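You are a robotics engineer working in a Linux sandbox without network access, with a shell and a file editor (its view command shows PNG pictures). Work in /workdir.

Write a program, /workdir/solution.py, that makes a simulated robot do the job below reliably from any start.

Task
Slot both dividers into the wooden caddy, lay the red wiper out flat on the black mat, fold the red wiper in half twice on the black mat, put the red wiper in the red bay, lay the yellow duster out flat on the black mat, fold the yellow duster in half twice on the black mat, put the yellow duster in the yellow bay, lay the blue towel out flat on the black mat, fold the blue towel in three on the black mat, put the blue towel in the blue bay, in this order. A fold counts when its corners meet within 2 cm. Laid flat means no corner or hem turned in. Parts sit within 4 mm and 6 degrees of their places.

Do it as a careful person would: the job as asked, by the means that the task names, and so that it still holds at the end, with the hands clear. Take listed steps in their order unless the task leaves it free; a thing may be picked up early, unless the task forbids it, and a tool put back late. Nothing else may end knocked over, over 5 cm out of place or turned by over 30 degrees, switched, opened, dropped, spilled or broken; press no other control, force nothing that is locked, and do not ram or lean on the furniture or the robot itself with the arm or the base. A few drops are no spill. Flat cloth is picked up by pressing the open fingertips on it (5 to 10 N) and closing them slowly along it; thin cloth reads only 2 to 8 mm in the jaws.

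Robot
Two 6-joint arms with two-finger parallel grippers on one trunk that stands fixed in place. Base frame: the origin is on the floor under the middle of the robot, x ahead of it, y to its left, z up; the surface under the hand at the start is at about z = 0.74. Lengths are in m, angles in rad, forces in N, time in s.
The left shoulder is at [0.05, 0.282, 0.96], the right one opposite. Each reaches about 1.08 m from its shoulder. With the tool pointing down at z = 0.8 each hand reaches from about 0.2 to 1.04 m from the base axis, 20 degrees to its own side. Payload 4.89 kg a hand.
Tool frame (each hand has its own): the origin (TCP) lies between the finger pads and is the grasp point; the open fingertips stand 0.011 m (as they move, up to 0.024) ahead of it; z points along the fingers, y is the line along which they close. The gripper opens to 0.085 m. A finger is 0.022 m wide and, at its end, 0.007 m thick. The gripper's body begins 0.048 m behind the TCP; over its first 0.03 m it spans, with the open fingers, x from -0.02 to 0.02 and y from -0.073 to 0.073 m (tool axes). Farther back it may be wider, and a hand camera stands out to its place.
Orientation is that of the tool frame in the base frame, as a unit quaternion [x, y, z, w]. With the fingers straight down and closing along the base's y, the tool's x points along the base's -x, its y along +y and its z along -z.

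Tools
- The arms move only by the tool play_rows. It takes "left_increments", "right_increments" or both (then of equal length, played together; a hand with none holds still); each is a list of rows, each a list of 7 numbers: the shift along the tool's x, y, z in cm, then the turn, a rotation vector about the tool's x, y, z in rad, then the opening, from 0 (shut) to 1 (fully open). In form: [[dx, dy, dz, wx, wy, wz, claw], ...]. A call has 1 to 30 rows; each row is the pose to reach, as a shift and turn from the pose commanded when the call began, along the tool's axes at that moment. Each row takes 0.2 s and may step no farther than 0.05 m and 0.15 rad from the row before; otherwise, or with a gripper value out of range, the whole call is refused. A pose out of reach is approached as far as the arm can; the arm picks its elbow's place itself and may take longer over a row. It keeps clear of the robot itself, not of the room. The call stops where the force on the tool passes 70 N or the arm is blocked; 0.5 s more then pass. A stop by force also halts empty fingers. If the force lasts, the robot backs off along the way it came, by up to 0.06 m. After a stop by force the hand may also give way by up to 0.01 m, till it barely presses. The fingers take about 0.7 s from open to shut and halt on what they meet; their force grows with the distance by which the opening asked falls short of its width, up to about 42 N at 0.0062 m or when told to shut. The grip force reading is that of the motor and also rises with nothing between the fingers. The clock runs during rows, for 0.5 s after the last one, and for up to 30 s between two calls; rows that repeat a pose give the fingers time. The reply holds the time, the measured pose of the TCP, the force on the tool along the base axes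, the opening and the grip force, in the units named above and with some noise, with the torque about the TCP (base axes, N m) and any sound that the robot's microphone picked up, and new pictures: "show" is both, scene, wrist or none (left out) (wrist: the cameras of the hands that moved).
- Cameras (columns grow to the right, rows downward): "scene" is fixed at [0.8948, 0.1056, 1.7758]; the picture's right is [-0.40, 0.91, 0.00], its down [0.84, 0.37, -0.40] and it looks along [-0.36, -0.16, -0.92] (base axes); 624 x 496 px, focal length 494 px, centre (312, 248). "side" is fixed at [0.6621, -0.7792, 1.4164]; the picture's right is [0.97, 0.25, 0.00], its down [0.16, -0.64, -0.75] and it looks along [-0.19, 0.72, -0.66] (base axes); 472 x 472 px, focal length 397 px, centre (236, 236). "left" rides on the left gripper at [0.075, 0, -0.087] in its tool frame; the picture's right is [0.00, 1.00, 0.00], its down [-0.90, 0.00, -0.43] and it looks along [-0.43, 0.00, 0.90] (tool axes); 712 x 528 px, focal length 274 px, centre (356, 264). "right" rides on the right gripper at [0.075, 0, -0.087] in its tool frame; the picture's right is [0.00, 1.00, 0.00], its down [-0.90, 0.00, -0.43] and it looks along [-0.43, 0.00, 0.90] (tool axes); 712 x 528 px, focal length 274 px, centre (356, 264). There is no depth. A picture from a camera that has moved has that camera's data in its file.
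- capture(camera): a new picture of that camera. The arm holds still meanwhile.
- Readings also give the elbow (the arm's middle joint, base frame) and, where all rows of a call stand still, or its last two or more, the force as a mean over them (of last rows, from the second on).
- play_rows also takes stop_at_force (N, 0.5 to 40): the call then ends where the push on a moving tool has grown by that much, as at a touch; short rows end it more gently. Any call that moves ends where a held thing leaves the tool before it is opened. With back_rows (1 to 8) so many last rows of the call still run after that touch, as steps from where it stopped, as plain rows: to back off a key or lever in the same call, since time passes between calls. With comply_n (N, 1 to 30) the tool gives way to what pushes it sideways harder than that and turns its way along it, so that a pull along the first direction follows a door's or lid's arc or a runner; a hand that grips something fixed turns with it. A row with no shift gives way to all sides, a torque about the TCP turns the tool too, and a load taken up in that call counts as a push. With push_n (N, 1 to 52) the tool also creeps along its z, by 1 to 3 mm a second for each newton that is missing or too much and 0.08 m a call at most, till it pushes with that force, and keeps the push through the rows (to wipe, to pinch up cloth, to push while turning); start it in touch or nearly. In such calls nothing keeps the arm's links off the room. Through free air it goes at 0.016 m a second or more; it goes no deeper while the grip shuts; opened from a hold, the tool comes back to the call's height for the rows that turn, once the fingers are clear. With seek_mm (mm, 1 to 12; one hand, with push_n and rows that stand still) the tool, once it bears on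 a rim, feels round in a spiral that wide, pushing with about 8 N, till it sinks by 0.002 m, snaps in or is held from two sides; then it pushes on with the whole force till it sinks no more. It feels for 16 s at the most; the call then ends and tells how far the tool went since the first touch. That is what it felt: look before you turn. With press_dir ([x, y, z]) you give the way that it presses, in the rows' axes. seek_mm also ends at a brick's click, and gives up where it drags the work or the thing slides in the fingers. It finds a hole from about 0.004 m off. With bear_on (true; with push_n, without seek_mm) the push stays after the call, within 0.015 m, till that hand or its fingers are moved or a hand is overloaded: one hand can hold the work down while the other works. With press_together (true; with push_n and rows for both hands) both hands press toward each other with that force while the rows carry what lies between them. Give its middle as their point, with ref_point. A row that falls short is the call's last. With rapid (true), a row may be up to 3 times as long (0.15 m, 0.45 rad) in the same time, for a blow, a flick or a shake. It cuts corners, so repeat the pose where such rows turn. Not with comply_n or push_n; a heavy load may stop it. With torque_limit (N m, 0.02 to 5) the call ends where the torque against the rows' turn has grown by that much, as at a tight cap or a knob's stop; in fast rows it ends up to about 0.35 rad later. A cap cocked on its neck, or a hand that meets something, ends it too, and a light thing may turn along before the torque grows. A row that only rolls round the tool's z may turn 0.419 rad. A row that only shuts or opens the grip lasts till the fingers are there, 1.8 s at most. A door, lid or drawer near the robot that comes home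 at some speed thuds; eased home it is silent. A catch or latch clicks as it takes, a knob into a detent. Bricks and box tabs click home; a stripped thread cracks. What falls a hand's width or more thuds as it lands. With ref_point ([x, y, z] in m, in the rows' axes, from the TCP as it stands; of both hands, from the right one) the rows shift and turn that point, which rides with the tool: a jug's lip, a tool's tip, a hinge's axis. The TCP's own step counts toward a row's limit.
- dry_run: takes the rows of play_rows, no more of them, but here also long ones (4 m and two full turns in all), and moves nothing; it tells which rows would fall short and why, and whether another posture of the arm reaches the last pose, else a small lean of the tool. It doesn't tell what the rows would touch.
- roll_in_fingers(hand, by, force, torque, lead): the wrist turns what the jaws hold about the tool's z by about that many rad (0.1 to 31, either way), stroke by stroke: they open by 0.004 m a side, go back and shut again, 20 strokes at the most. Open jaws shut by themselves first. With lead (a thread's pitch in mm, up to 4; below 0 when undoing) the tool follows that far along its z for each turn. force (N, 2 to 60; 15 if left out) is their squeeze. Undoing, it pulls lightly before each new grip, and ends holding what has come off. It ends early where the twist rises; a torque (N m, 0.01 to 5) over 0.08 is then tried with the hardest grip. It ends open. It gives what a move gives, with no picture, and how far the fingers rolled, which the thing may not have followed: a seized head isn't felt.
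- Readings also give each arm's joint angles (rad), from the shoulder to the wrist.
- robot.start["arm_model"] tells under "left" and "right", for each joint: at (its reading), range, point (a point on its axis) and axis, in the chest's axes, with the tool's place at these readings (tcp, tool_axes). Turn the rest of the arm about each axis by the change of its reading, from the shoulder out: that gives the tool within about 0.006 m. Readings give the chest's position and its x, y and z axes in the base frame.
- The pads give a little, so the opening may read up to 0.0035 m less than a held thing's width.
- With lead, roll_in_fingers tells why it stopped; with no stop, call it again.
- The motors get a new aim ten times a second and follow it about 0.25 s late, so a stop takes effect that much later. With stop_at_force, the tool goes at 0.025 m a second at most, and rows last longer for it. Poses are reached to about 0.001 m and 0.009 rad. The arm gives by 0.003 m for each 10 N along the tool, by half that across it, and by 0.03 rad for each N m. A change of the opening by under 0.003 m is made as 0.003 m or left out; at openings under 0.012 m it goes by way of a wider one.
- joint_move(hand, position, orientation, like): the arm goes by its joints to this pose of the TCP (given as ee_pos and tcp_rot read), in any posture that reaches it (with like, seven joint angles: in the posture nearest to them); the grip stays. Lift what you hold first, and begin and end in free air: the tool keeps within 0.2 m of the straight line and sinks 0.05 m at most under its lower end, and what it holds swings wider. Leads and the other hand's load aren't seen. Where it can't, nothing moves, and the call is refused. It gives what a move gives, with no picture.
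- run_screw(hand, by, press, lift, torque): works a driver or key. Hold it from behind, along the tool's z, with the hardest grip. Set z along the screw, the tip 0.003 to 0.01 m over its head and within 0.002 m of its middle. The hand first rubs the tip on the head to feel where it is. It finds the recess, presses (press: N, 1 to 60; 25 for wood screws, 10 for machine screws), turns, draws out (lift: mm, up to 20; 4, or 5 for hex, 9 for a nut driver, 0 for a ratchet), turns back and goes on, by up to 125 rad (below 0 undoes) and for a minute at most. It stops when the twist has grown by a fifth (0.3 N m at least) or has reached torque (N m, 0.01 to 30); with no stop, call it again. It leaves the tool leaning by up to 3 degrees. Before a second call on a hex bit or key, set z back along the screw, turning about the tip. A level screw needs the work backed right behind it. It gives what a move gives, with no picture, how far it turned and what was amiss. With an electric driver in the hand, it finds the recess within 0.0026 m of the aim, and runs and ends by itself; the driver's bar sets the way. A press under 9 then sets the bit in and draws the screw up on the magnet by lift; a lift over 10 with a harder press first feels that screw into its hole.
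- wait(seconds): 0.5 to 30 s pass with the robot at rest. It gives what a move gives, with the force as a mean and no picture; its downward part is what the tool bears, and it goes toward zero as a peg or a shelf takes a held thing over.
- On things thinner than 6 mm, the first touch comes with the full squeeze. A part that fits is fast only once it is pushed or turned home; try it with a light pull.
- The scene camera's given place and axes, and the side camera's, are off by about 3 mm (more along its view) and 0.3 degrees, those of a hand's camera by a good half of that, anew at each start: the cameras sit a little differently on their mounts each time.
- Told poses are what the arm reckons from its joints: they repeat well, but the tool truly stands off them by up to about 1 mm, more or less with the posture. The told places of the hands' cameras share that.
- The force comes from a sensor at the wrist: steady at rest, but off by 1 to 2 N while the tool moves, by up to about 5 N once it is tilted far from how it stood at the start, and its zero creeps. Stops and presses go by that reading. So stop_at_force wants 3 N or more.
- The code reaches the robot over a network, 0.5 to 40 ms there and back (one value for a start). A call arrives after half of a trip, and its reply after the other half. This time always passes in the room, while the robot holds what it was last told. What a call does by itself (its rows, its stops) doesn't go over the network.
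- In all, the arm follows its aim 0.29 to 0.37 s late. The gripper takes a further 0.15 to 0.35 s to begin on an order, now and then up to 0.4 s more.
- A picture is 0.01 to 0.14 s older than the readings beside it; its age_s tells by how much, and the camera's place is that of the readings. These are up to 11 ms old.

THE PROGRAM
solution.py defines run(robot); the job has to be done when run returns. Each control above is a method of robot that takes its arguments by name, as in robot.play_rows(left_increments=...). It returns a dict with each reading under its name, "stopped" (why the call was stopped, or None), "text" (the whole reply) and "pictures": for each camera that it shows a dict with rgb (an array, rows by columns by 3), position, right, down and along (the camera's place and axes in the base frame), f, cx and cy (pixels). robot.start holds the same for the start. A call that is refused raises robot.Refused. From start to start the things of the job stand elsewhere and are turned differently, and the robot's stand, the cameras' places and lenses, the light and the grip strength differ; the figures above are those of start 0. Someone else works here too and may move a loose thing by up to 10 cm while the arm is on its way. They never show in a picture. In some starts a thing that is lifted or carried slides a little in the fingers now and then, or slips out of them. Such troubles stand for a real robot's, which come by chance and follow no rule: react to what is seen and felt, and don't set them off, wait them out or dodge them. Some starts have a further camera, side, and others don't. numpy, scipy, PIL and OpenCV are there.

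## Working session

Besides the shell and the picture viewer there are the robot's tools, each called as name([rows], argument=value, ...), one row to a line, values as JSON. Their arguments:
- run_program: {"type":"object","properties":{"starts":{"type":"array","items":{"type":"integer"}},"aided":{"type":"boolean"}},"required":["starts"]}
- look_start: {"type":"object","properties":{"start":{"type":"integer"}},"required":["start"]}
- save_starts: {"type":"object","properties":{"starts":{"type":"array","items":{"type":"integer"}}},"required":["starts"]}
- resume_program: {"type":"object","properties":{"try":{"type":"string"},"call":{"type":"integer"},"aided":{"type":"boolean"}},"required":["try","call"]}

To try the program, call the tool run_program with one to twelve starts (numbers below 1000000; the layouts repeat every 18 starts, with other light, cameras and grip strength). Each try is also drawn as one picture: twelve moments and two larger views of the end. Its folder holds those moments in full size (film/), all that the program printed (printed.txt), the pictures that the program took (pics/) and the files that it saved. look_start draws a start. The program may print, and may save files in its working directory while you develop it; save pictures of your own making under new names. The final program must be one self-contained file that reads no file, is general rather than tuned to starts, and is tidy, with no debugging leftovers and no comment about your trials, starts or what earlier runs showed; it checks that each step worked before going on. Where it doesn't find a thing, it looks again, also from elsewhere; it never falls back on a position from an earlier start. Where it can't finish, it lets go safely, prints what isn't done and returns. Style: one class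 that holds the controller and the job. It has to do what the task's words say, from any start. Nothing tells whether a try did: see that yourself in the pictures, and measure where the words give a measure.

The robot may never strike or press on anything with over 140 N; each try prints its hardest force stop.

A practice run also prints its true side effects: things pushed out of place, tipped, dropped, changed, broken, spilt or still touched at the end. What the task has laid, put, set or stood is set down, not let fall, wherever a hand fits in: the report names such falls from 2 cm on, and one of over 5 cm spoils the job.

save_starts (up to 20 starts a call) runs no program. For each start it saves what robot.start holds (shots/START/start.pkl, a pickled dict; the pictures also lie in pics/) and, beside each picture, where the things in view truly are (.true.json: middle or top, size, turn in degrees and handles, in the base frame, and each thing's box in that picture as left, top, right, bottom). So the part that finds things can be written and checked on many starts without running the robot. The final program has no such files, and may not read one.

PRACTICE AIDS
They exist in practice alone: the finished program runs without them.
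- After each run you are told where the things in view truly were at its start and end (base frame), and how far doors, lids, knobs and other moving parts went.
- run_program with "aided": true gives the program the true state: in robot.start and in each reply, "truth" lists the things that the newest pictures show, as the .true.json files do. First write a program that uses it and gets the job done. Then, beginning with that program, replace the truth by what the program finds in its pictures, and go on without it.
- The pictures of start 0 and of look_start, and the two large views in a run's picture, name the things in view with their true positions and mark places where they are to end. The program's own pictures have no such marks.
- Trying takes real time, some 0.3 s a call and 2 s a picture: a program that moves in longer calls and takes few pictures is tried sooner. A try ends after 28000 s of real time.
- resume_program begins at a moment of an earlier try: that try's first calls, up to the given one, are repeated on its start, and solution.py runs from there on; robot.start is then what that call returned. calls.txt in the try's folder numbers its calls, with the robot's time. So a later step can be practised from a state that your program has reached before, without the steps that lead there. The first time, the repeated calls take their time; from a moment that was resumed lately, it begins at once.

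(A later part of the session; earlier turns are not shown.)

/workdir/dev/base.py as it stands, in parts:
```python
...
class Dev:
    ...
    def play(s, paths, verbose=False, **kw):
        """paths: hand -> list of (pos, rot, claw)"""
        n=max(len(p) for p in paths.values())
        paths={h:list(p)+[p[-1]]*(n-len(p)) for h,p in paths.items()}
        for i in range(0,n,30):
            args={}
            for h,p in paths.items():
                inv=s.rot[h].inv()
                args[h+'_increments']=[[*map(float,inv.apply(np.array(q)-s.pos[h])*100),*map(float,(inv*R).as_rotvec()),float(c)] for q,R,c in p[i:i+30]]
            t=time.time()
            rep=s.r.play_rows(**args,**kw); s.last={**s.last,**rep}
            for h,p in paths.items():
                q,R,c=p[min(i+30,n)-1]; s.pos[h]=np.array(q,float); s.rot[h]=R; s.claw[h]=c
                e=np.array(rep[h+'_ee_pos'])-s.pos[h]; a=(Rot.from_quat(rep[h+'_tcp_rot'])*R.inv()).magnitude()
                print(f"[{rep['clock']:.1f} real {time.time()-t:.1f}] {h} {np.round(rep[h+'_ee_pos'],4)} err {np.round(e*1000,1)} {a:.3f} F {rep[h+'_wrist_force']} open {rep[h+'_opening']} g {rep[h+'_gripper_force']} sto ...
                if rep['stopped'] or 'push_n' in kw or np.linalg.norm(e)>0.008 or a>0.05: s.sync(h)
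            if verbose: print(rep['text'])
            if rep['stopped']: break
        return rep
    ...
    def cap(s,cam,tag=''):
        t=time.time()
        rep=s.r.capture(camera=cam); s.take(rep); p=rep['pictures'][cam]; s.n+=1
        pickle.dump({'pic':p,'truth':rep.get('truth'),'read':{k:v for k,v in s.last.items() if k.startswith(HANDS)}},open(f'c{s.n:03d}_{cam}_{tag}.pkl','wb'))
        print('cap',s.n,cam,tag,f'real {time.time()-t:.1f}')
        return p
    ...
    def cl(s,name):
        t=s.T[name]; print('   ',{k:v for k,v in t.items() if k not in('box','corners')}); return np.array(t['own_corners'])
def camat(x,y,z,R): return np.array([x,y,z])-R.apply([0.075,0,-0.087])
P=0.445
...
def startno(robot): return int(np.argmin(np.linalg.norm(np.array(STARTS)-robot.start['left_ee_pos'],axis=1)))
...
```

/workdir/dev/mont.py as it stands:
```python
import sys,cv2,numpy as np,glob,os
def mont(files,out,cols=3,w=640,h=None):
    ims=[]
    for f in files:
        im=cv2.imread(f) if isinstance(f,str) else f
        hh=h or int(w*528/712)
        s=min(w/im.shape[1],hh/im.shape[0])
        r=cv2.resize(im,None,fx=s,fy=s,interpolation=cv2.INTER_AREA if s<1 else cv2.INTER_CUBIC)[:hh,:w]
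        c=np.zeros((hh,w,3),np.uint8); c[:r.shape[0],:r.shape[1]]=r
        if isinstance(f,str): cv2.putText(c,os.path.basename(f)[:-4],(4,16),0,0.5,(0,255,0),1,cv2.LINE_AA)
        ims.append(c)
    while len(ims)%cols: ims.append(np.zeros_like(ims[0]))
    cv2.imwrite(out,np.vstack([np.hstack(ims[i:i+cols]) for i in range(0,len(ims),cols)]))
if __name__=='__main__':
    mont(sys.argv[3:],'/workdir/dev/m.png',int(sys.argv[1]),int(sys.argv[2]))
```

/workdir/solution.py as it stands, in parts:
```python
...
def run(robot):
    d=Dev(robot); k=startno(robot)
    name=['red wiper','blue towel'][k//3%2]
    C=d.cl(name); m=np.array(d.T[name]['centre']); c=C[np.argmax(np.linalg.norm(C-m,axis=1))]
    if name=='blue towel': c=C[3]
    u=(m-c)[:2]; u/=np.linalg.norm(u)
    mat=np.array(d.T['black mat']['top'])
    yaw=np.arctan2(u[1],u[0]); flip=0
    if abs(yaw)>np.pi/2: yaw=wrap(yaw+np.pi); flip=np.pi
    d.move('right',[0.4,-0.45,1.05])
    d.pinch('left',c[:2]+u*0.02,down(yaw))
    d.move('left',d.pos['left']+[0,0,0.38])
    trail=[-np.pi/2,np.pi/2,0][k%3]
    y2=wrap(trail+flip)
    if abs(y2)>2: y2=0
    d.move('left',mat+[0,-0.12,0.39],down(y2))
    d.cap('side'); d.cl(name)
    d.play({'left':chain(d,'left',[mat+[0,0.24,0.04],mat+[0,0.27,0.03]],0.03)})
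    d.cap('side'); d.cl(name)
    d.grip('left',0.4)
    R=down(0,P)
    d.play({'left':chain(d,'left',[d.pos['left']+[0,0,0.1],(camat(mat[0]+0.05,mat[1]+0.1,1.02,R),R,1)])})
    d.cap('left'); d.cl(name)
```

View /workdir/dev/m.png

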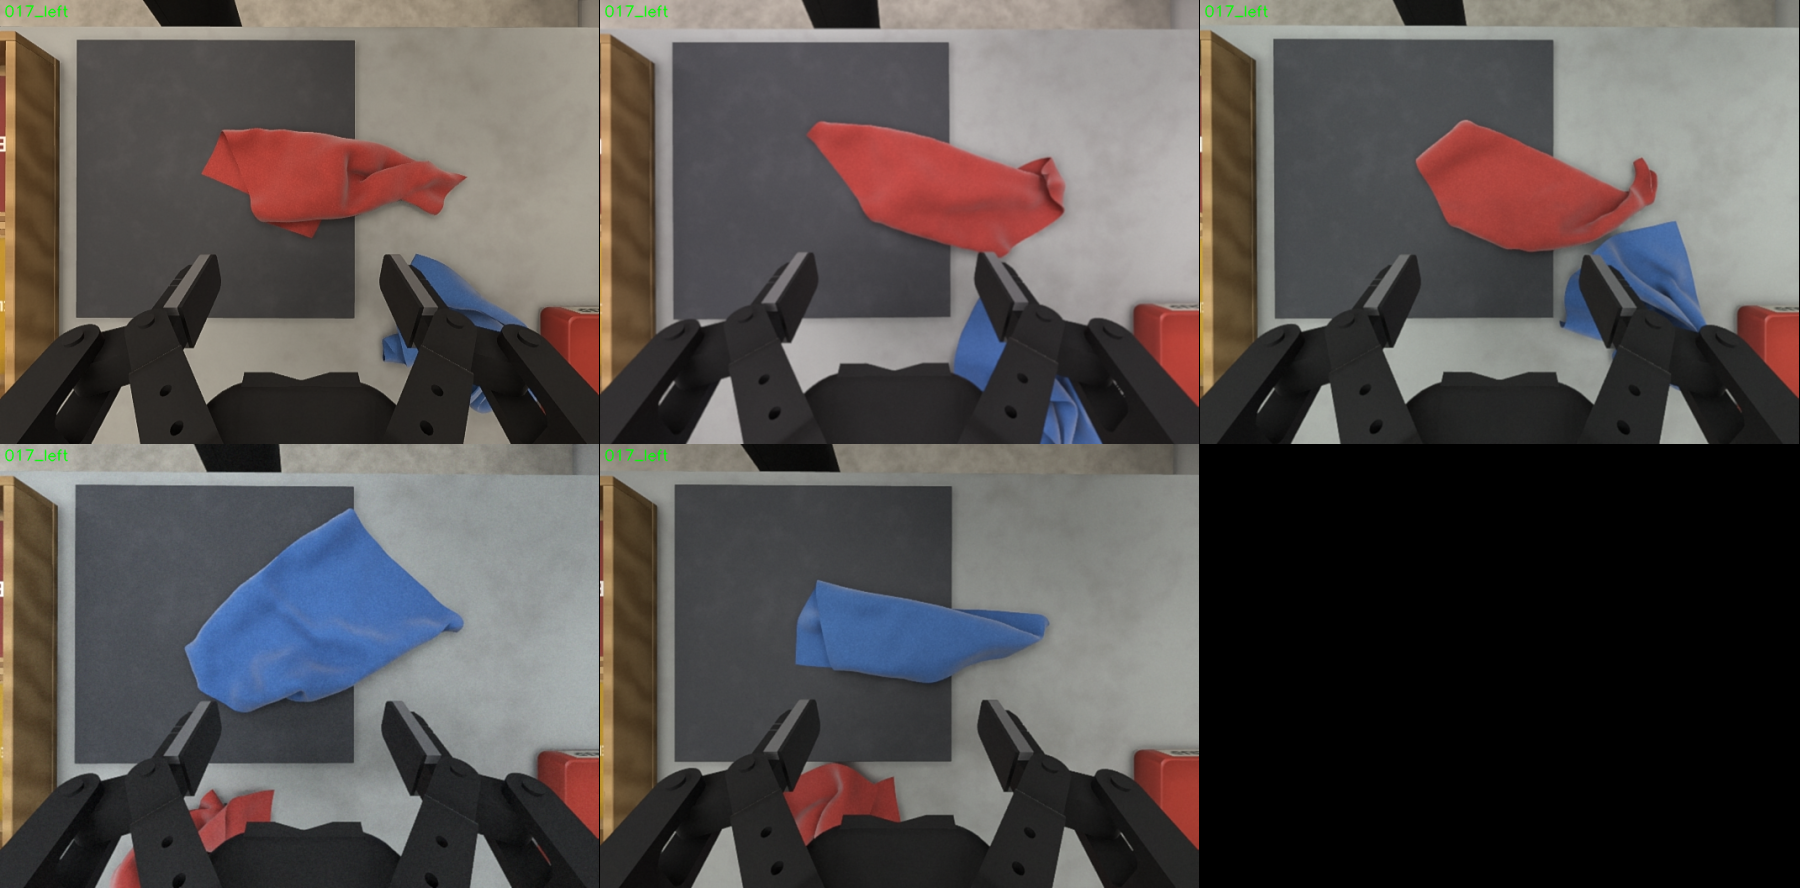

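```bash
cd /workdir
cat > dev/core.py <<'EOF'
import cv2
import numpy as np
from scipy import ndimage
from scipy.spatial.transform import Rotation

HANDS = ("left", "right")
JAW = 0.085
CAMERA = np.array([0.075, 0.0, -0.087])
UP = np.array([0.0, 0.0, 1.0])


class Core:
    def __init__(self, robot):
        self.robot = robot
        self.state = dict(robot.start)
        self.pos, self.rot, self.gap, self.unsure = {}, {}, {}, set()
        for hand in HANDS:
            self.pos[hand], self.rot[hand] = self.measured(hand)
            self.gap[hand] = 0.0 if self.opening(hand) < 0.012 else min(JAW, self.opening(hand))

    def note(self, *a):
        pass

    # ---- geometry
    @staticmethod
    def unit(v):
        return np.asarray(v, float) / max(np.linalg.norm(v), 1e-9)

    @staticmethod
    def heading(v):
        return float(np.arctan2(v[1], v[0]))

    @staticmethod
    def toward(angle):
        return np.array([np.cos(angle), np.sin(angle)])

    @staticmethod
    def wrap(angle, period=2 * np.pi):
        return (angle + period / 2) % period - period / 2

    @staticmethod
    def at(xy, z):
        return np.array([xy[0], xy[1], z], float)

    @staticmethod
    def down(yaw=0.0, pitch=0.0, roll=0.0):
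        return Rotation.from_euler("ZYX", [yaw, np.pi + pitch, roll])

    def yaw(self, rot):
        return self.wrap(self.heading(rot.apply([0, 1, 0])) - np.pi / 2)

    # ---- motion
    def measured(self, hand):
        return np.array(self.state[hand + "_ee_pos"]), Rotation.from_quat(self.state[hand + "_tcp_rot"])

    def opening(self, hand):
        return self.state[hand + "_opening"]

    def force(self, hand):
        return np.array(self.state[hand + "_wrist_force"])

    def play(self, paths, **options):
        count = max(len(p) for p in paths.values())
        paths = {h: list(p) + [p[-1]] * (count - len(p)) for h, p in paths.items()}
        for first in range(0, count, 30):
            rows = {}
            for hand, path in paths.items():
                back = self.rot[hand].inv()
                rows[hand + "_increments"] = [
                    [*(100 * back.apply(p - self.pos[hand])).tolist(), *(back * r).as_rotvec().tolist(), float(np.clip(g / JAW, 0, 1))]
                    for p, r, g in path[first:first + 30]]
            reply = self.robot.play_rows(**rows, **options)
            self.state.update(reply)
            for hand, path in paths.items():
                before = self.rot[hand]
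                self.pos[hand], self.rot[hand], self.gap[hand] = path[min(first + 30, count) - 1]
                pos, rot = self.measured(hand)
                loose = reply["stopped"] or "push_n" in options or "comply_n" in options
                if loose or hand in self.unsure or np.linalg.norm(pos - self.pos[hand]) > 0.003:
                    self.pos[hand] = pos
                if (rot * self.rot[hand].inv()).magnitude() > 0.03:
                    self.rot[hand] = rot
                (self.unsure.add if loose else self.unsure.discard)(hand)
            if reply["stopped"]:
                break
        return reply

    def move(self, routes, step=0.04, turn=0.13, **options):
        """routes: hand -> list of waypoints (position, rotation, gap); None keeps a value."""
        paths = {hand: [] for hand in routes}
        now = {hand: (self.pos[hand], self.rot[hand], self.gap[hand]) for hand in routes}
        for leg in range(max(len(r) for r in routes.values())):
            goal, count = {}, 1
            for hand, route in routes.items():
                point = route[min(leg, len(route) - 1)]
                point = point if isinstance(point, tuple) else (point,)
                point += (None,) * (3 - len(point))
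                p, r, g = (old if new is None else new for old, new in zip(now[hand], point))
                goal[hand] = (np.asarray(p, float), r, g)
                count = max(count, np.linalg.norm(p - now[hand][0]) / step, (now[hand][1].inv() * r).magnitude() / turn)
            count = int(np.ceil(count))
            for hand in routes:
                (p0, r0, _), (p1, r1, g) = now[hand], goal[hand]
                spin = (r0.inv() * r1).as_rotvec()
                paths[hand] += [(p0 + (p1 - p0) * k / count, r0 * Rotation.from_rotvec(spin * k / count), g)
                                for k in range(1, count + 1)]
            now = goal
        return self.play(paths, **options)

    def go(self, hand, pos=None, rot=None, gap=None, **options):
        return self.move({hand: [(pos, rot, gap)]}, **options)

    # ---- vision
    def picture(self, camera):
        return self.robot.capture(camera=camera)["pictures"][camera]

    @staticmethod
    def project(pic, points):
        d = np.asarray(points, float) - pic["position"]
        depth = np.maximum(d @ pic["along"], 1e-6)
        return np.stack([pic["cx"] + pic["f"] * (d @ pic["right"]) / depth - 0.5,
                         pic["cy"] + pic["f"] * (d @ pic["down"]) / depth - 0.5], -1)

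    def top_view(self, pic, centre, z, half, cell, image=None):
        ticks = np.arange(-half, half + cell / 2, cell)
        grid = np.stack(np.broadcast_arrays(centre[0] + ticks[:, None], centre[1] + ticks[None, :], z), -1)
        uv = self.project(pic, grid).astype(np.float32)
        return cv2.remap(pic["rgb"] if image is None else image, uv[..., 0], uv[..., 1], cv2.INTER_LINEAR)

    @staticmethod
    def colour_mask(rgb, colour):
        h, s, v = cv2.split(cv2.cvtColor(rgb.astype(np.float32) / 255, cv2.COLOR_RGB2HSV))
        hue, width, sat = {"red": (2, 15, 0.42), "yellow": (47, 11, 0.45), "blue": (216, 16, 0.38)}[colour]
        return (np.abs((h - hue + 180) % 360 - 180) < width) & (s > sat) & (v > 0.1)

    def outline(self, pic, colour, centre, z, half=0.33, cell=0.001):
        view = self.top_view(pic, centre, z, half, cell)
        mask = self.colour_mask(cv2.GaussianBlur(view, (0, 0), 0.8), colour)
        ys = centre[1] - half + cell * np.arange(mask.shape[1]); xs = centre[0] - half + cell * np.arange(mask.shape[1])
        mask &= ~((ys[None, :] < self.mat[1] - 0.186) & (xs[:, None] < self.mat[0] + 0.28))
        mask = cv2.morphologyEx(mask.astype(np.uint8), cv2.MORPH_CLOSE, np.ones((3, 3), np.uint8))
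        contours = [c[:, 0, ::-1] * cell + np.asarray(centre[:2]) - half
                    for c in cv2.findContours(mask, cv2.RETR_EXTERNAL, cv2.CHAIN_APPROX_NONE)[0]
                    if cv2.contourArea(c) * cell ** 2 > 0.002]
        self.view = (view, np.asarray(centre[:2]) - half, cell)
        if not contours:
            return None
        c = min(contours, key=lambda c: np.linalg.norm(c.mean(0) - centre[:2]))
        c = ndimage.gaussian_filter1d(c, 1.0, axis=0, mode="wrap")
        c = np.vstack([c, c[:1]])
        run = np.r_[0, np.cumsum(np.linalg.norm(np.diff(c, axis=0), axis=1))]
        s = np.arange(0, run[-1], 0.001)
        c = np.stack([np.interp(s, run, c[:, 0]), np.interp(s, run, c[:, 1])], 1)
        return c if self.area(c) > 0 else c[::-1]

    @staticmethod
    def area(c):
        return 0.5 * float(np.sum(c[:, 0] * np.roll(c[:, 1], -1) - c[:, 1] * np.roll(c[:, 0], -1)))

    def corners(self, c, arm=25):
        n = len(c)
        a, b = c - np.roll(c, 10, 0), np.roll(c, -10, 0) - c
        bend = np.arctan2(a[:, 0] * b[:, 1] - a[:, 1] * b[:, 0], np.sum(a * b, 1))
        found = []
        for i in np.flatnonzero((bend > 0.6) & (bend == ndimage.maximum_filter1d(bend, 21, mode="wrap"))):
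            sides = []
            for way in (-1, 1):
                pts = c[(i + way * np.arange(4, arm)) % n]
                mid = pts.mean(0)
                d = np.linalg.svd(pts - mid)[2][0]
                d = d * np.sign(d @ (pts[-1] - pts[0]))
                length = arm
                for k in range(10, n // 2, 3):
                    q = c[(i + way * np.arange(2, k)) % n]
                    t = self.unit(q[-1] - q[0])
                    if np.abs((q - q[0]) @ [-t[1], t[0]]).max() > 0.002 + 0.00003 * k:
                        break
                    length = k
                sides.append((mid, d, length / 1000))
            (m0, d0, l0), (m1, d1, l1) = sides
            angle = np.arccos(np.clip(d0 @ d1, -1, 1))
            tip = m0 + d0 * np.linalg.lstsq(np.stack([d0, -d1], 1), m1 - m0, rcond=None)[0][0]
            found.append(dict(index=i, point=c[i], inward=self.unit(d0 + d1), angle=np.degrees(angle),
                              blunt=np.linalg.norm(tip - c[i]), runs=(l0, l1), sides=(d0, d1)))
        return found
EOF
cat > dev/dbg.py <<'EOF'

import pickle, time
class Rec:
    """wraps the robot, logs every call to log.txt"""
    def __init__(s, r):
        s.r=r; s.start=r.start; s.Refused=r.Refused; s.f=open('log.txt','w'); s.n=0; s.T={}; s.take(r.start); s.clock=r.start.get('clock',0)
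    def take(s,rep):
        for x in rep.get('truth') or []: s.T[x['name']]=x
    def log(s,*a):
        print(*a,file=s.f,flush=True)
    def __getattr__(s,name):
        def call(**kw):
            t=time.time()
            try: rep=getattr(s.r,name)(**kw)
            except Exception as e:
                s.log('REFUSED',name,e); raise
            s.n+=1; s.take(rep); s.clock=rep.get('clock',s.clock)
            o={k:v for k,v in kw.items() if 'incre' not in k}
            line=f"#{s.n} {s.clock:.1f} {name if name!='play_rows' else ''}{o if o else ''}"
            for h in ('left','right'):
                if (h+'_increments' in kw or name=='wait' or kw.get('hand')==h) and h+'_ee_pos' in rep:
                    line+=f" | {h[0].upper()} {rep[h+'_ee_pos']} F{rep[h+'_wrist_force']} o{rep[h+'_opening']*1000:.1f} g{rep[h+'_gripper_force']} j6 {rep[h+'_joint angles'][6]}"
            if rep.get('stopped'): line+=' STOP '+str(rep['stopped'])[:160]
            extra=[l for l in rep.get('text','').split('\n') if not l.startswith(('clock','left_','right_','chest','left joints','right joints','stopped in'))]
            if extra and name!='capture': line+=' TXT '+' / '.join(extra)[:300]
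            s.log(line)
            for c,p in (rep.get('pictures') or {}).items():
                q=dict(p); q['rgb']=cv2.imencode('.png',p['rgb'])[1]
                pickle.dump({'pic':q,'truth':rep.get('truth')},open(f'c{s.n:03d}_{c}.pkl','wb'))
            return rep
        return call
NAMES={'red':'red wiper','yellow':'yellow duster','blue':'blue towel'}
class Dbg:
    def note(s,*a):
        s.robot.log('  *',*[np.round(x,4).tolist() if isinstance(x,(np.ndarray,float)) else x for x in a])
    def draw(s,c,colour,tag='',pts=()):
        view,o,cell=s.view; im=np.ascontiguousarray(view[...,::-1]); P=lambda p:tuple(int(round(x)) for x in ((np.array(p[:2])-o)/cell)[::-1])
        t=s.robot.T.get(NAMES[colour])
        if c is not None:
            for p in c[::3]: im[min(P(p)[1],im.shape[0]-1),min(P(p)[0],im.shape[1]-1)]=(255,255,255)
            for k in s.corners(c):
                cv2.putText(im,f"{k['angle']:.0f}/{k['blunt']*1000:.0f}",P(k['point']-k['inward']*0.02-[0,0.02]),0,0.45,(0,255,0),1,cv2.LINE_AA)
            tag+=f' A{s.area(c)*1e4:.0f}'
        if t:
            for i,p in enumerate(t['own_corners']):
                cv2.circle(im,P(p),3,(255,255,0),-1); cv2.putText(im,str(i),P(p),0,0.5,(255,255,0),1,cv2.LINE_AA)
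            tag+=f" open{t['lies_open']}"
            s.note('truth',{k:v for k,v in t.items() if k not in('box','corners','name')})
        for p in pts: cv2.circle(im,P(p),5,(255,0,255),2)
        cv2.putText(im,f'{s.robot.n} {tag}',(5,40),0,0.7,(0,255,255),2,cv2.LINE_AA)
        cv2.imwrite(f'v{s.robot.n:03d}.jpg',im)
EOF
grep -A1 '^STARTS' dev/base.py >> dev/dbg.py
cat > dev/x1.py <<'EOF'
class X(Dbg,Core):
    def pinch(s, grips, z, gap=0.035, F=7, n=6):
        s.move({h:[(s.at(p,z+0.09),s.down(y),gap),s.at(p,z+0.034)] for h,(p,y) in grips.items()})
        for h,(p,y) in grips.items():
            s.go(h,s.at(p,z+0.01),step=0.004,stop_at_force=4)
            s.play({h:[(s.pos[h],s.rot[h],g) for g in [gap,gap,*np.linspace(gap,0,n+1)[1:],0]]},push_n=F)
            s.go(h,s.pos[h]+UP*0.015)
    def look(s,colour,centre,h='left',tag='',ht=0.36):
        s.go(h,s.at(centre+np.array([0.0,0]),s.mat[2]+ht),s.down(0),JAW)
        c=s.outline(s.picture(h),colour,centre,s.mat[2]+0.002); s.draw(c,colour,tag); return c
    def fit(s,h,d):
        y=s.heading(d); mid=-0.6 if h=='left' else 0.6
        return mid+s.wrap(y-mid,np.pi)
    def park(s,h):
        sg=1 if h=='left' else -1
        return (s.at(s.mat[:2]+[0.05,sg*0.42],1.08),s.down(0),JAW)
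    def trail(s,h,colour,off):
        sg=1 if h=='left' else -1; o='right' if h=='left' else 'left'; m=s.mat
        s.move({h:[s.at(s.pos[h],m[2]+0.41),(m+[0,-sg*0.2,0.41],s.down(-sg*np.pi/2))],o:[s.at(s.pos[o],max(0.9,s.pos[o][2])),(m+[0,-sg*0.55,0.3],s.down(0),JAW)]})
        s.move({h:[m+[0,-sg*0.02,0.27],m+[0,sg*0.22,0.12]],o:[(None,),(m+[0,-sg*0.1,0.25],)]},step=0.03)
        c=s.outline(s.picture(o),colour,m,m[2]+0.002)
        i=np.argmin(sg*c[:,1]); ks=s.corners(c); k=min(ks,key=lambda k:np.linalg.norm(k['point']-c[i]))
        p=k['point']+k['inward']*0.028
        if off:
            j=int(np.argmax(k['runs'])); p=p+k['sides'][j]*min(off,max(0,k['runs'][j]-0.03))
        s.draw(c,colour,'trail',[p])
        s.pinch({o:(p,s.heading(k['inward']))},m[2])
    def stretch(s,x,z,d0,dmax):
        m=s.mat
        W=lambda d:{h:[(np.array([x,m[1]+sg*d/2,z]),s.down(-sg*np.pi/2))] for h,sg in(('left',1),('right',-1))}
        s.move(W(d0)); f0=s.force('right')[1]-s.force('left')[1]; d=d0
        while d<dmax:
            d+=0.01; s.move(W(d))
            if s.force('right')[1]-s.force('left')[1]-f0>3: break
        s.note('span',d)
        return d-0.01
    def lay(s,d,path):
        m=s.mat
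        s.move({h:[m+[x,sg*d/2,z] for x,z in path] for h,sg in(('left',1),('right',-1))},step=0.025)
        s.move({h:[(None,None,0.03)] for h in HANDS})
        s.move({h:[s.pos[h]+[0,sg*0.02,0.1]]+([s.park(h)] if h=='right' else []) for h,sg in(('left',1),('right',-1))})
EOF
cat > dev/e4.py <<'EOF'
def run(robot):
    k=startno(robot); r=Rec(robot); s=X(r); s.mat=m=np.array(r.T['black mat']['top'])
    colour=['red','blue','yellow'][k%3]
    cen=np.array(r.T[NAMES[colour]]['centre'])[:2]
    s.move({'right':[s.park('right')]})
    if colour=='yellow':
        c=s.outline(s.picture('scene'),colour,cen,0.75); s.draw(c,colour)
    else: c=s.look(colour,cen,ht=0.25)
    mid=c.mean(0); i=np.argmax(np.linalg.norm(c-mid,axis=1)+(0.3*c[:,1] if colour!='blue' else -0.3*c[:,1])); u=s.unit(mid-c[i])
    s.pinch({'left':(c[i]+u*0.035,s.fit('left',u))},0.742)
    s.trail('left',colour,0)
    s.go('left',gap=0.04); 
    s.trail('right',colour,0.05)
    d=np.linalg.norm(s.pos['left']-s.pos['right'])
    s.move({h:[s.at(s.pos[h],1.0)] for h in HANDS})
    d=s.stretch(m[0]+0.15,1.02,d-0.03,0.34)
    s.picture('side')
    s.lay(d,[(0.15,0.22),(0.0,0.12),(-0.1,0.03)])
    s.look(colour,m[:2],tag='diag')
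EOF
cat dev/core.py dev/dbg.py dev/x1.py dev/e4.py > solution.py
```

```text
(no output)
```

run_program(starts=[0,1,3,4,5,14], aided=true)

```text
start 0: the program ran to its end; ended at 86 s after 38 calls; force stops 0; side effects: none; picture: runs/005_start0/film.png
truly, at the start (base frame, m): long divider middle [0.747, -0.226, 0.772], turned -93.0 degrees; short divider middle [0.707, -0.224, 0.772], turned -93.0 degrees; red wiper middle [0.679, 0.157, 0.757], its own corners [[0.66, 0.254, 0.741], [0.626, 0.16, 0.741], [0.69, 0.133, 0.756], [0.663, 0.202, 0.76]], 22% lying open; black mat top [0.412, 0.125, 0.744], turned -90.0 degrees; red bay top [0.372, -0.155, 0.746], turned -90.0 degrees; yellow duster middle [0.84, 0.041, 0.757], its own corners [[0.856, 0.148, 0.744], [0.843, 0.069, 0.741], [0.777, -0.064, 0.741], [0.908, 0.047, 0.741]], 27% lying open; yellow bay top [0.562, -0.155, 0.746], turned -90.0 degrees; blue towel middle [0.606, 0.414, 0.757], its own corners [[0.647, 0.501, 0.741], [0.653, 0.398, 0.741], [0.601, 0.326, 0.741], [0.5, 0.364, 0.741]], 27% lying open; blue bay top [0.467, -0.31, 0.746], turned -90.0 degrees; wooden caddy middle [0.467, -0.225, 0.762], turned -90.0 degrees; divider rest middle [0.727, -0.225, 0.752], turned -93.0 degrees; red scrap tray middle [0.627, 0.565, 0.756], turned -90.0 degrees
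truly, at the end (base frame, m): long divider middle [0.747, -0.226, 0.772], turned -93.0 degrees; short divider middle [0.707, -0.224, 0.772], turned -93.0 degrees; red wiper middle [0.357, 0.138, 0.75], its own corners [[0.505, 0.142, 0.748], [0.314, -0.006, 0.749], [0.414, 0.113, 0.746], [0.311, 0.284, 0.754]], 56% lying open; black mat top [0.412, 0.125, 0.744], turned -90.0 degrees; red bay top [0.372, -0.155, 0.746], turned -90.0 degrees; yellow duster middle [0.84, 0.041, 0.757], its own corners [[0.856, 0.148, 0.744], [0.843, 0.069, 0.741], [0.777, -0.064, 0.741], [0.908, 0.047, 0.741]], 27% lying open; yellow bay top [0.562, -0.155, 0.746], turned -90.0 degrees; blue towel middle [0.606, 0.414, 0.757], its own corners [[0.647, 0.501, 0.741], [0.653, 0.398, 0.741], [0.601, 0.326, 0.741], [0.5, 0.364, 0.741]], 27% lying open; blue bay top [0.467, -0.31, 0.746], turned -90.0 degrees; wooden caddy middle [0.467, -0.225, 0.762], turned -90.0 degrees; divider rest middle [0.727, -0.225, 0.752], turned -93.0 degrees; short stitching lock middle [0.622, -0.54, 0.748], turned -96.0 degrees

start 1: the program ran to its end; ended at 72 s after 36 calls; force stops 0; side effects: none; picture: runs/005_start1/film.png
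truly, at the start (base frame, m): long divider middle [0.806, -0.235, 0.772], turned -95.0 degrees; short divider middle [0.766, -0.232, 0.772], turned -95.0 degrees; red wiper middle [0.73, -0.007, 0.757], its own corners [[0.682, 0.086, 0.741], [0.691, -0.011, 0.741], [0.792, -0.046, 0.741], [0.757, 0.059, 0.741]], 25% lying open; black mat top [0.462, 0.025, 0.744], turned -90.0 degrees; red bay top [0.422, -0.255, 0.746], turned -90.0 degrees; yellow duster middle [0.959, 0.036, 0.754], its own corners [[0.949, 0.148, 0.745], [0.959, 0.052, 0.741], [0.945, -0.09, 0.741], [1.03, 0.049, 0.741]], 26% lying open; yellow bay top [0.612, -0.255, 0.746], turned -90.0 degrees; blue towel middle [0.72, 0.284, 0.754], its own corners [[0.732, 0.382, 0.741], [0.773, 0.289, 0.741], [0.73, 0.195, 0.741], [0.595, 0.231, 0.741]], 33% lying open; blue bay top [0.517, -0.41, 0.746], turned -90.0 degrees; wooden caddy middle [0.517, -0.325, 0.762], turned -90.0 degrees; divider rest middle [0.786, -0.234, 0.752], turned -95.0 degrees
truly, at the end (base frame, m): long divider middle [0.806, -0.235, 0.772], turned -95.0 degrees; short divider middle [0.766, -0.232, 0.772], turned -95.0 degrees; red wiper middle [0.73, -0.007, 0.757], its own corners [[0.682, 0.086, 0.741], [0.691, -0.011, 0.741], [0.792, -0.046, 0.741], [0.757, 0.059, 0.741]], 25% lying open; black mat top [0.462, 0.025, 0.744], turned -90.0 degrees; red bay top [0.422, -0.255, 0.746], turned -90.0 degrees; yellow duster middle [0.959, 0.036, 0.754], its own corners [[0.949, 0.148, 0.745], [0.959, 0.052, 0.741], [0.945, -0.09, 0.741], [1.03, 0.049, 0.741]], 26% lying open; yellow bay top [0.612, -0.255, 0.746], turned -90.0 degrees; blue towel middle [0.394, 0.014, 0.75], its own corners [[0.339, 0.163, 0.745],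 [0.503, 0.097, 0.745], [0.417, -0.101, 0.745], [0.45, -0.076, 0.745]], 54% lying open; blue bay top [0.517, -0.41, 0.746], turned -90.0 degrees; wooden caddy middle [0.517, -0.325, 0.762], turned -90.0 degrees; short stitching lock middle [0.672, -0.64, 0.748], turned -96.0 degrees

start 3: the program ran to its end; ended at 86 s after 36 calls; force stops 0; side effects: none; picture: runs/005_start3/film.png
truly, at the start (base frame, m): long divider middle [0.759, -0.328, 0.772], turned -72.0 degrees; short divider middle [0.721, -0.34, 0.772], turned -72.0 degrees; red wiper middle [0.678, 0.01, 0.754], its own corners [[0.61, 0.095, 0.741], [0.616, 0.013, 0.741], [0.701, -0.025, 0.741], [0.677, 0.074, 0.745]], 30% lying open; black mat top [0.412, 0.025, 0.744], turned -90.0 degrees; red bay top [0.372, -0.255, 0.746], turned -90.0 degrees; yellow duster middle [0.821, 0.035, 0.753], its own corners [[0.815, 0.149, 0.743], [0.803, 0.058, 0.74], [0.768, -0.093, 0.741], [0.904, 0.06, 0.741]], 32% lying open; yellow bay top [0.562, -0.255, 0.746], turned -90.0 degrees; blue towel middle [0.629, 0.283, 0.758], its own corners [[0.653, 0.384, 0.741], [0.683, 0.272, 0.741], [0.654, 0.191, 0.741], [0.504, 0.235, 0.741]], 33% lying open; blue bay top [0.467, -0.41, 0.746], turned -90.0 degrees; wooden caddy middle [0.467, -0.325, 0.762], turned -90.0 degrees; divider rest middle [0.74, -0.334, 0.752], turned -72.0 degrees; red scrap tray middle [0.627, 0.465, 0.756], turned -90.0 degrees
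truly, at the end (base frame, m): long divider middle [0.759, -0.328, 0.772], turned -72.0 degrees; short divider middle [0.721, -0.34, 0.772], turned -72.0 degrees; red wiper middle [0.348, 0.034, 0.75], its own corners [[0.452, 0.172, 0.747], [0.274, 0.077, 0.752], [0.323, -0.114, 0.763], [0.444, -0.081, 0.745]], 66% lying open; black mat top [0.412, 0.025, 0.744], turned -90.0 degrees; red bay top [0.372, -0.255, 0.746], turned -90.0 degrees; yellow duster middle [0.821, 0.035, 0.753], its own corners [[0.815, 0.149, 0.743], [0.803, 0.058, 0.74], [0.768, -0.093, 0.741], [0.904, 0.06, 0.741]], 32% lying open; yellow bay top [0.562, -0.255, 0.746], turned -90.0 degrees; blue towel middle [0.629, 0.283, 0.758], its own corners [[0.653, 0.384, 0.741], [0.683, 0.272, 0.741], [0.654, 0.191, 0.741], [0.504, 0.235, 0.741]], 33% lying open; blue bay top [0.467, -0.41, 0.746], turned -90.0 degrees; wooden caddy middle [0.467, -0.325, 0.762], turned -90.0 degrees; divider rest middle [0.74, -0.334, 0.752], turned -72.0 degrees; short stitching lock middle [0.622, -0.64, 0.748], turned -96.0 degrees

start 4: the program ran to its end; ended at 85 s after 37 calls; force stops 0; side effects: none; picture: runs/005_start4/film.png
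truly, at the start (base frame, m): long divider middle [0.807, -0.296, 0.772], turned -84.0 degrees; short divider middle [0.767, -0.3, 0.772], turned -84.0 degrees; red wiper middle [0.713, 0.046, 0.756], its own corners [[0.658, 0.137, 0.741], [0.666, 0.048, 0.741], [0.756, 0.022, 0.741], [0.737, 0.111, 0.743]], 22% lying open; black mat top [0.462, 0.025, 0.744], turned -90.0 degrees; red bay top [0.422, -0.255, 0.746], turned -90.0 degrees; yellow duster middle [0.926, 0.032, 0.754], its own corners [[0.902, 0.147, 0.741], [0.901, 0.059, 0.741], [0.915, -0.089, 0.741], [1.004, 0.055, 0.741]], 30% lying open; yellow bay top [0.612, -0.255, 0.746], turned -90.0 degrees; blue towel middle [0.677, 0.297, 0.757], its own corners [[0.746, 0.383, 0.741], [0.731, 0.27, 0.741], [0.674, 0.212, 0.741], [0.557, 0.255, 0.741]], 30% lying open; blue bay top [0.517, -0.41, 0.746], turned -90.0 degrees; divider rest middle [0.787, -0.298, 0.752], turned -84.0 degrees; wooden caddy middle [0.517, -0.325, 0.762], turned -90.0 degrees; short stitching lock middle [0.672, -0.64, 0.748], turned -96.0 degrees; long stitching lock middle [0.802, -0.64, 0.748], turned -87.0 degrees; long stitching lock middle [0.672, -0.69, 0.748], turned -90.0 degrees; medium stitching lock middle [0.802, -0.69, 0.748], turned -93.0 degrees
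truly, at the end (base frame, m): long divider middle [0.807, -0.296, 0.772], turned -84.0 degrees; short divider middle [0.767, -0.3, 0.772], turned -84.0 degrees; red wiper middle [0.713, 0.046, 0.756], its own corners [[0.658, 0.137, 0.741], [0.666, 0.048, 0.741], [0.756, 0.022, 0.741], [0.737, 0.111, 0.743]], 22% lying open; black mat top [0.462, 0.025, 0.744], turned -90.0 degrees; red bay top [0.422, -0.255, 0.746], turned -90.0 degrees; yellow duster middle [0.926, 0.032, 0.754], its own corners [[0.902, 0.147, 0.741], [0.901, 0.059, 0.741], [0.915, -0.089, 0.741], [1.004, 0.055, 0.741]], 30% lying open; yellow bay top [0.612, -0.255, 0.746], turned -90.0 degrees; blue towel middle [0.397, 0.009, 0.752], its own corners [[0.336, 0.168, 0.748], [0.506, 0.058, 0.753], [0.449, -0.033, 0.757], [0.42, -0.047, 0.745]], 40% lying open; blue bay top [0.517, -0.41, 0.746], turned -90.0 degrees; wooden caddy middle [0.517, -0.325, 0.762], turned -90.0 degrees; divider rest middle [0.787, -0.298, 0.752], turned -84.0 degrees; short stitching lock middle [0.672, -0.64, 0.748], turned -96.0 degrees

start 5: the program ran to its end; ended at 79 s after 35 calls; force stops 0; side effects: none; picture: runs/005_start5/film.png
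truly, at the start (base frame, m): long divider middle [0.761, -0.22, 0.772], turned -88.0 degrees; short divider middle [0.721, -0.221, 0.772], turned -88.0 degrees; red wiper middle [0.653, 0.142, 0.754], its own corners [[0.596, 0.221, 0.741], [0.612, 0.161, 0.741], [0.692, 0.138, 0.763], [0.605, 0.202, 0.748]], 25% lying open; black mat top [0.412, 0.125, 0.744], turned -90.0 degrees; red bay top [0.372, -0.155, 0.746], turned -90.0 degrees; yellow duster middle [0.87, 0.131, 0.754], its own corners [[0.867, 0.245, 0.743], [0.844, 0.157, 0.74], [0.877, -0.004, 0.741], [0.867, 0.17, 0.76]], 21% lying open; yellow bay top [0.562, -0.155, 0.746], turned -90.0 degrees; blue towel middle [0.619, 0.416, 0.759], its own corners [[0.63, 0.484, 0.744], [0.669, 0.4, 0.741], [0.603, 0.33, 0.741], [0.506, 0.376, 0.741]], 27% lying open; blue bay top [0.467, -0.31, 0.746], turned -90.0 degrees; divider rest middle [0.741, -0.221, 0.752], turned -88.0 degrees; wooden caddy middle [0.467, -0.225, 0.762], turned -90.0 degrees; red scrap tray middle [0.627, 0.565, 0.756], turned -90.0 degrees
truly, at the end (base frame, m): long divider middle [0.761, -0.22, 0.772], turned -88.0 degrees; short divider middle [0.721, -0.221, 0.772], turned -88.0 degrees; red wiper middle [0.653, 0.142, 0.754], its own corners [[0.596, 0.221, 0.741], [0.612, 0.161, 0.741], [0.692, 0.138, 0.763], [0.605, 0.202, 0.748]], 25% lying open; black mat top [0.412, 0.125, 0.744], turned -90.0 degrees; red bay top [0.372, -0.155, 0.746], turned -90.0 degrees; yellow duster middle [0.34, 0.124, 0.751], its own corners [[0.313, 0.274, 0.745], [0.437, 0.162, 0.745], [0.306, -0.016, 0.76], [0.416, 0.053, 0.745]], 43% lying open; yellow bay top [0.562, -0.155, 0.746], turned -90.0 degrees; blue towel middle [0.619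, 0.416, 0.759], its own corners [[0.63, 0.484, 0.744], [0.669, 0.4, 0.741], [0.603, 0.33, 0.741], [0.506, 0.376, 0.741]], 27% lying open; blue bay top [0.467, -0.31, 0.746], turned -90.0 degrees; wooden caddy middle [0.467, -0.225, 0.762], turned -90.0 degrees; divider rest middle [0.741, -0.221, 0.752], turned -88.0 degrees; short stitching lock middle [0.622, -0.54, 0.748], turned -96.0 degrees

start 14: the program ran to its end; ended at 80 s after 37 calls; force stops 0; side effects: none; picture: runs/005_start14/film.png
truly, at the start (base frame, m): long divider middle [0.727, -0.31, 0.772], turned -79.0 degrees; short divider middle [0.688, -0.318, 0.772], turned -79.0 degrees; red wiper middle [0.609, 0.018, 0.755], its own corners [[0.569, 0.12, 0.756], [0.544, 0.027, 0.741], [0.651, -0.019, 0.741], [0.637, 0.108, 0.741]], 31% lying open; black mat top [0.362, 0.025, 0.744], turned -90.0 degrees; red bay top [0.322, -0.255, 0.746], turned -90.0 degrees; yellow duster middle [0.814, 0.011, 0.753], its own corners [[0.824, 0.125, 0.741], [0.8, 0.038, 0.74], [0.795, -0.139, 0.741], [0.833, 0.056, 0.763]], 23% lying open; yellow bay top [0.512, -0.255, 0.746], turned -90.0 degrees; blue towel middle [0.619, 0.292, 0.758], its own corners [[0.639, 0.372, 0.741], [0.671, 0.321, 0.741], [0.605, 0.2, 0.741], [0.515, 0.245, 0.741]], 25% lying open; blue bay top [0.417, -0.41, 0.746], turned -90.0 degrees; wooden caddy middle [0.417, -0.325, 0.762], turned -90.0 degrees; divider rest middle [0.707, -0.314, 0.752], turned -79.0 degrees; short stitching lock middle [0.572, -0.64, 0.748], turned -96.0 degrees; long stitching lock middle [0.702, -0.64, 0.748], turned -87.0 degrees; red scrap tray middle [0.577, 0.465, 0.756], turned -90.0 degrees; long stitching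 lock middle [0.572, -0.69, 0.748], turned -90.0 degrees
truly, at the end (base frame, m): long divider middle [0.727, -0.31, 0.772], turned -79.0 degrees; short divider middle [0.688, -0.318, 0.772], turned -79.0 degrees; red wiper middle [0.609, 0.018, 0.755], its own corners [[0.569, 0.12, 0.756], [0.544, 0.027, 0.741], [0.651, -0.019, 0.741], [0.637, 0.108, 0.741]], 31% lying open; black mat top [0.362, 0.025, 0.744], turned -90.0 degrees; red bay top [0.322, -0.255, 0.746], turned -90.0 degrees; yellow duster middle [0.295, 0.041, 0.747], its own corners [[0.264, 0.213, 0.764], [0.412, 0.047, 0.748], [0.251, -0.142, 0.745], [0.391, 0.058, 0.748]], 47% lying open; yellow bay top [0.512, -0.255, 0.746], turned -90.0 degrees; blue towel middle [0.619, 0.292, 0.758], its own corners [[0.639, 0.372, 0.741], [0.671, 0.321, 0.741], [0.605, 0.2, 0.741], [0.515, 0.245, 0.741]], 25% lying open; blue bay top [0.417, -0.41, 0.746], turned -90.0 degrees; wooden caddy middle [0.417, -0.325, 0.762], turned -90.0 degrees; short stitching lock middle [0.572, -0.64, 0.748], turned -96.0 degrees; divider rest middle [0.707, -0.314, 0.752], turned -79.0 degrees
```

```bash
cd /workdir; python3 dev/mont.py 8 330 runs/005_*/v*.jpg; cut -c1-250 runs/005_start0/log.txt | grep -v truth
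```

```text
#1 1.5  | R [0.4614, -0.2945, 1.0793] F[0.1, 0.2, -0.1] o85.2 g0.0 j6 -0.023
#2 3.2  | L [0.6792, 0.1566, 0.9932] F[-0.1, 0.4, -0.1] o85.2 g0.1 j6 0.202
#3 3.2 capture{'camera': 'left'}
#4 6.7  | L [0.6688, 0.2163, 0.7764] F[-0.2, 0.2, 0.2] o34.8 g0.0 j6 -1.19
#5 8.2 {'stop_at_force': 4} | L [0.6691, 0.2161, 0.7674] F[-0.5, 0.1, 2.4] o35.2 g0.0 j6 -1.19 STOP stopped in row 5 (left hand): the force on the tool changed by as much as was asked; the commanded pose now lies on the row's line, as far along as th
#6 16.5 {'push_n': 7} | L [0.6702, 0.2164, 0.7695] F[0.2, 1.4, 7.1] o6.8 g11.0 j6 -1.194
#7 18.1  | L [0.6693, 0.2162, 0.7814] F[0.0, -0.2, -0.7] o3.2 g41.8 j6 -1.194
#8 22.8  | L [0.4113, -0.0749, 1.1543] F[0.4, 0.5, -0.4] o3.2 g42.1 j6 -0.838 | R [0.4114, -0.4248, 1.0438] F[0.1, 0.2, -0.2] o85.2 g0.1 j6 -0.405
#9 28.3  | L [0.4114, 0.3446, 0.8641] F[0.1, -0.5, -0.3] o3.2 g41.8 j6 -1.74 | R [0.4124, 0.0253, 0.9939] F[-0.2, -0.2, -0.8] o85.2 g0.1 j6 0.665
#10 28.3 capture{'camera': 'right'}
#11 32.7  | R [0.3834, 0.2022, 0.7781] F[0.4, -0.6, 0.2] o35.2 g0.0 j6 -1.1
#12 34.2 {'stop_at_force': 4} | R [0.3836, 0.2023, 0.7695] F[0.3, -0.4, 1.9] o35.2 g0.4 j6 -1.101 STOP stopped in row 5 (right hand): the force on the tool changed by as much as was asked; the commanded pose now lies on the row's line, as far along a
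#13 38.3 {'push_n': 7} | R [0.383, 0.2029, 0.7701] F[0.0, -1.1, 6.7] o2.4 g42.2 j6 -1.101
#14 39.2  | R [0.3829, 0.2023, 0.7821] F[-0.1, 0.1, -0.2] o2.4 g41.8 j6 -1.101
#15 40.7  | L [0.4114, 0.3445, 0.864] F[-0.6, -0.6, 0.1] o40.4 g0.0 j6 -1.74
#16 45.8  | L [0.4111, 0.649, 1.0329] F[-0.4, 0.2, -0.2] o85.2 g0.1 j6 -1.025 | R [0.4069, 0.3051, 1.1536] F[0.6, -0.3, -0.4] o2.4 g42.7 j6 -0.682 TXT right hand out of reach, approached as far as the arm can: row 22 (row 22: joint 3 at its end (1 is
#17 51.2  | L [0.4106, 0.225, 0.9943] F[-0.2, 0.1, 0.4] o85.2 g0.1 j6 0.049 | R [0.4115, -0.0963, 0.8661] F[0.2, -0.2, 0.0] o2.4 g41.3 j6 -1.173
#18 51.2 capture{'camera': 'left'}
#19 55.4  | L [0.4401, 0.087, 0.7781] F[-0.2, 0.2, 0.4] o35.6 g0.1 j6 -1.548
#20 56.9 {'stop_at_force': 4} | L [0.4396, 0.0871, 0.7692] F[-0.4, 0.3, 1.8] o35.6 g0.2 j6 -1.548 STOP stopped in row 5 (left hand): the force on the tool changed by as much as was asked; the commanded pose now lies on the row's line, as far along as
#21 61.0 {'push_n': 7} | L [0.4399, 0.087, 0.7699] F[-1.2, 0.4, 5.6] o1.6 g41.6 j6 -1.548
#22 61.9  | L [0.4397, 0.0873, 0.7824] F[-0.2, 0.0, -0.5] o1.6 g41.5 j6 -1.548
#23 63.8  | L [0.4403, 0.0872, 1.0001] F[-0.4, 0.5, -0.6] o1.6 g42.1 j6 -1.55 | R [0.4102, -0.0957, 1.0018] F[-0.6, -0.4, -0.2] o2.4 g41.6 j6 -1.169
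#24 65.7  | L [0.5633, 0.2108, 1.0199] F[-0.3, 0.1, -0.9] o1.6 g41.6 j6 -1.429 | R [0.5613, 0.038, 1.0217] F[0.4, -0.5, -0.5] o2.4 g41.9 j6 -1.025
#25 66.6  | L [0.5631, 0.2155, 1.0198] F[-0.6, 0.0, -0.3] o1.6 g42.1 j6 -1.44 | R [0.5612, 0.0328, 1.0228] F[-0.1, 0.1, -0.3] o2.4 g42.3 j6 -1.03
#26 67.5  | L [0.5631, 0.2206, 1.0199] F[-0.3, -0.5, -0.3] o1.6 g42.0 j6 -1.449 | R [0.5615, 0.0296, 1.0195] F[-0.2, 0.2, 0.0] o2.4 g41.5 j6 -1.035
#27 68.4  | L [0.563, 0.2253, 1.02] F[-0.1, -0.5, 0.0] o1.6 g41.8 j6 -1.457 | R [0.562, 0.0238, 1.0193] F[0.1, -0.1, -0.2] o2.4 g41.7 j6 -1.042
#28 69.3  | L [0.5627, 0.2308, 1.0201] F[-0.4, -0.7, -0.1] o1.6 g42.0 j6 -1.468 | R [0.5615, 0.0193, 1.0192] F[0.2, 0.8, -0.3] o2.4 g42.0 j6 -1.049
#29 70.2  | L [0.563, 0.2356, 1.0199] F[-0.2, -1.0, -0.2] o1.6 g41.8 j6 -1.478 | R [0.5619, 0.0142, 1.0191] F[0.0, 0.4, 0.1] o2.4 g41.1 j6 -1.056
#30 71.1  | L [0.5628, 0.2405, 1.0195] F[-0.3, -1.0, -0.1] o1.6 g41.9 j6 -1.487 | R [0.562, 0.0093, 1.0196] F[0.1, 0.5, -0.2] o2.4 g41.9 j6 -1.061
#31 72.1  | L [0.5629, 0.245, 1.0196] F[-0.6, -1.4, -0.2] o1.6 g41.7 j6 -1.496 | R [0.5618, 0.0051, 1.0192] F[-0.1, 0.6, -0.7] o2.4 g41.9 j6 -1.066
#32 73.0  | L [0.5632, 0.2504, 1.0197] F[-0.2, -3.0, -0.4] o1.6 g41.9 j6 -1.508 | R [0.5621, -0.0001, 1.0191] F[-0.1, 3.2, 0.0] o2.4 g41.8 j6 -1.075
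  * span 0.2516
#33 73.0 capture{'camera': 'side'}
#34 77.2  | L [0.3123, 0.2459, 0.7755] F[0.1, -1.9, 0.6] o1.6 g41.6 j6 -1.426 | R [0.3134, 0.0047, 0.7725] F[0.4, 1.7, 0.3] o2.4 g41.3 j6 -0.805
#35 78.7  | L [0.3123, 0.2459, 0.7754] F[-0.2, -0.1, -0.4] o30.4 g0.2 j6 -1.426 | R [0.3127, 0.0046, 0.7726] F[0.7, -0.1, 0.0] o30.4 g0.0 j6 -0.805
#36 82.5  | L [0.3121, 0.2661, 0.8752] F[-0.9, -0.3, -0.6] o30.4 g0.0 j6 -1.501 | R [0.4594, -0.2937, 1.0812] F[-0.2, -0.3, -0.3] o84.8 g0.1 j6 -0.009
#37 85.8  | L [0.4127, 0.1247, 1.1044] F[-0.1, 0.2, -0.4] o85.2 g0.0 j6 0.403
#38 85.8 capture{'camera': 'left'}
```

```bash
cd /workdir; sed -i 's/mont(sys.argv\[3:\],.*/mont(sys.argv[3:],"\/workdir\/dev\/m.png",int(sys.argv[1]),int(sys.argv[2]),int(sys.argv[2]) if sys.argv[3].endswith("jpg") else None)/' dev/mont.py; python3 dev/mont.py 6 330 $(for i in 2 3 4; do for s in 0 3 1 4 5 14; do ls runs/005_start$s/v*.jpg | sed -n ${i}p; done; done); grep -h TXT runs/005*/log.txt | sed 's/.*TXT//'
```

```text
 right hand out of reach, approached as far as the arm can: row 22 (row 22: joint 3 at its end (1 is at the shoulder); short by 0.011 m and 0.035 rad)
 right hand out of reach, approached as far as the arm can: row 6 (row 6: joint 3 at its end (1 is at the shoulder); short by 0.039 m and 0.0 rad)
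 left hand out of reach, approached as far as the arm can: row 10 (row 10: joint 3 at its end (1 is at the shoulder); short by 0.02 m and 0.0 rad)
 left hand out of reach, approached as far as the arm can: row 10 (row 10: joint 3 at its end (1 is at the shoulder); short by 0.02 m and 0.0 rad)
 right hand out of reach, approached as far as the arm can: row 20 (row 20: joint 3 at its end (1 is at the shoulder); short by 0.008 m and 0.017 rad)
```

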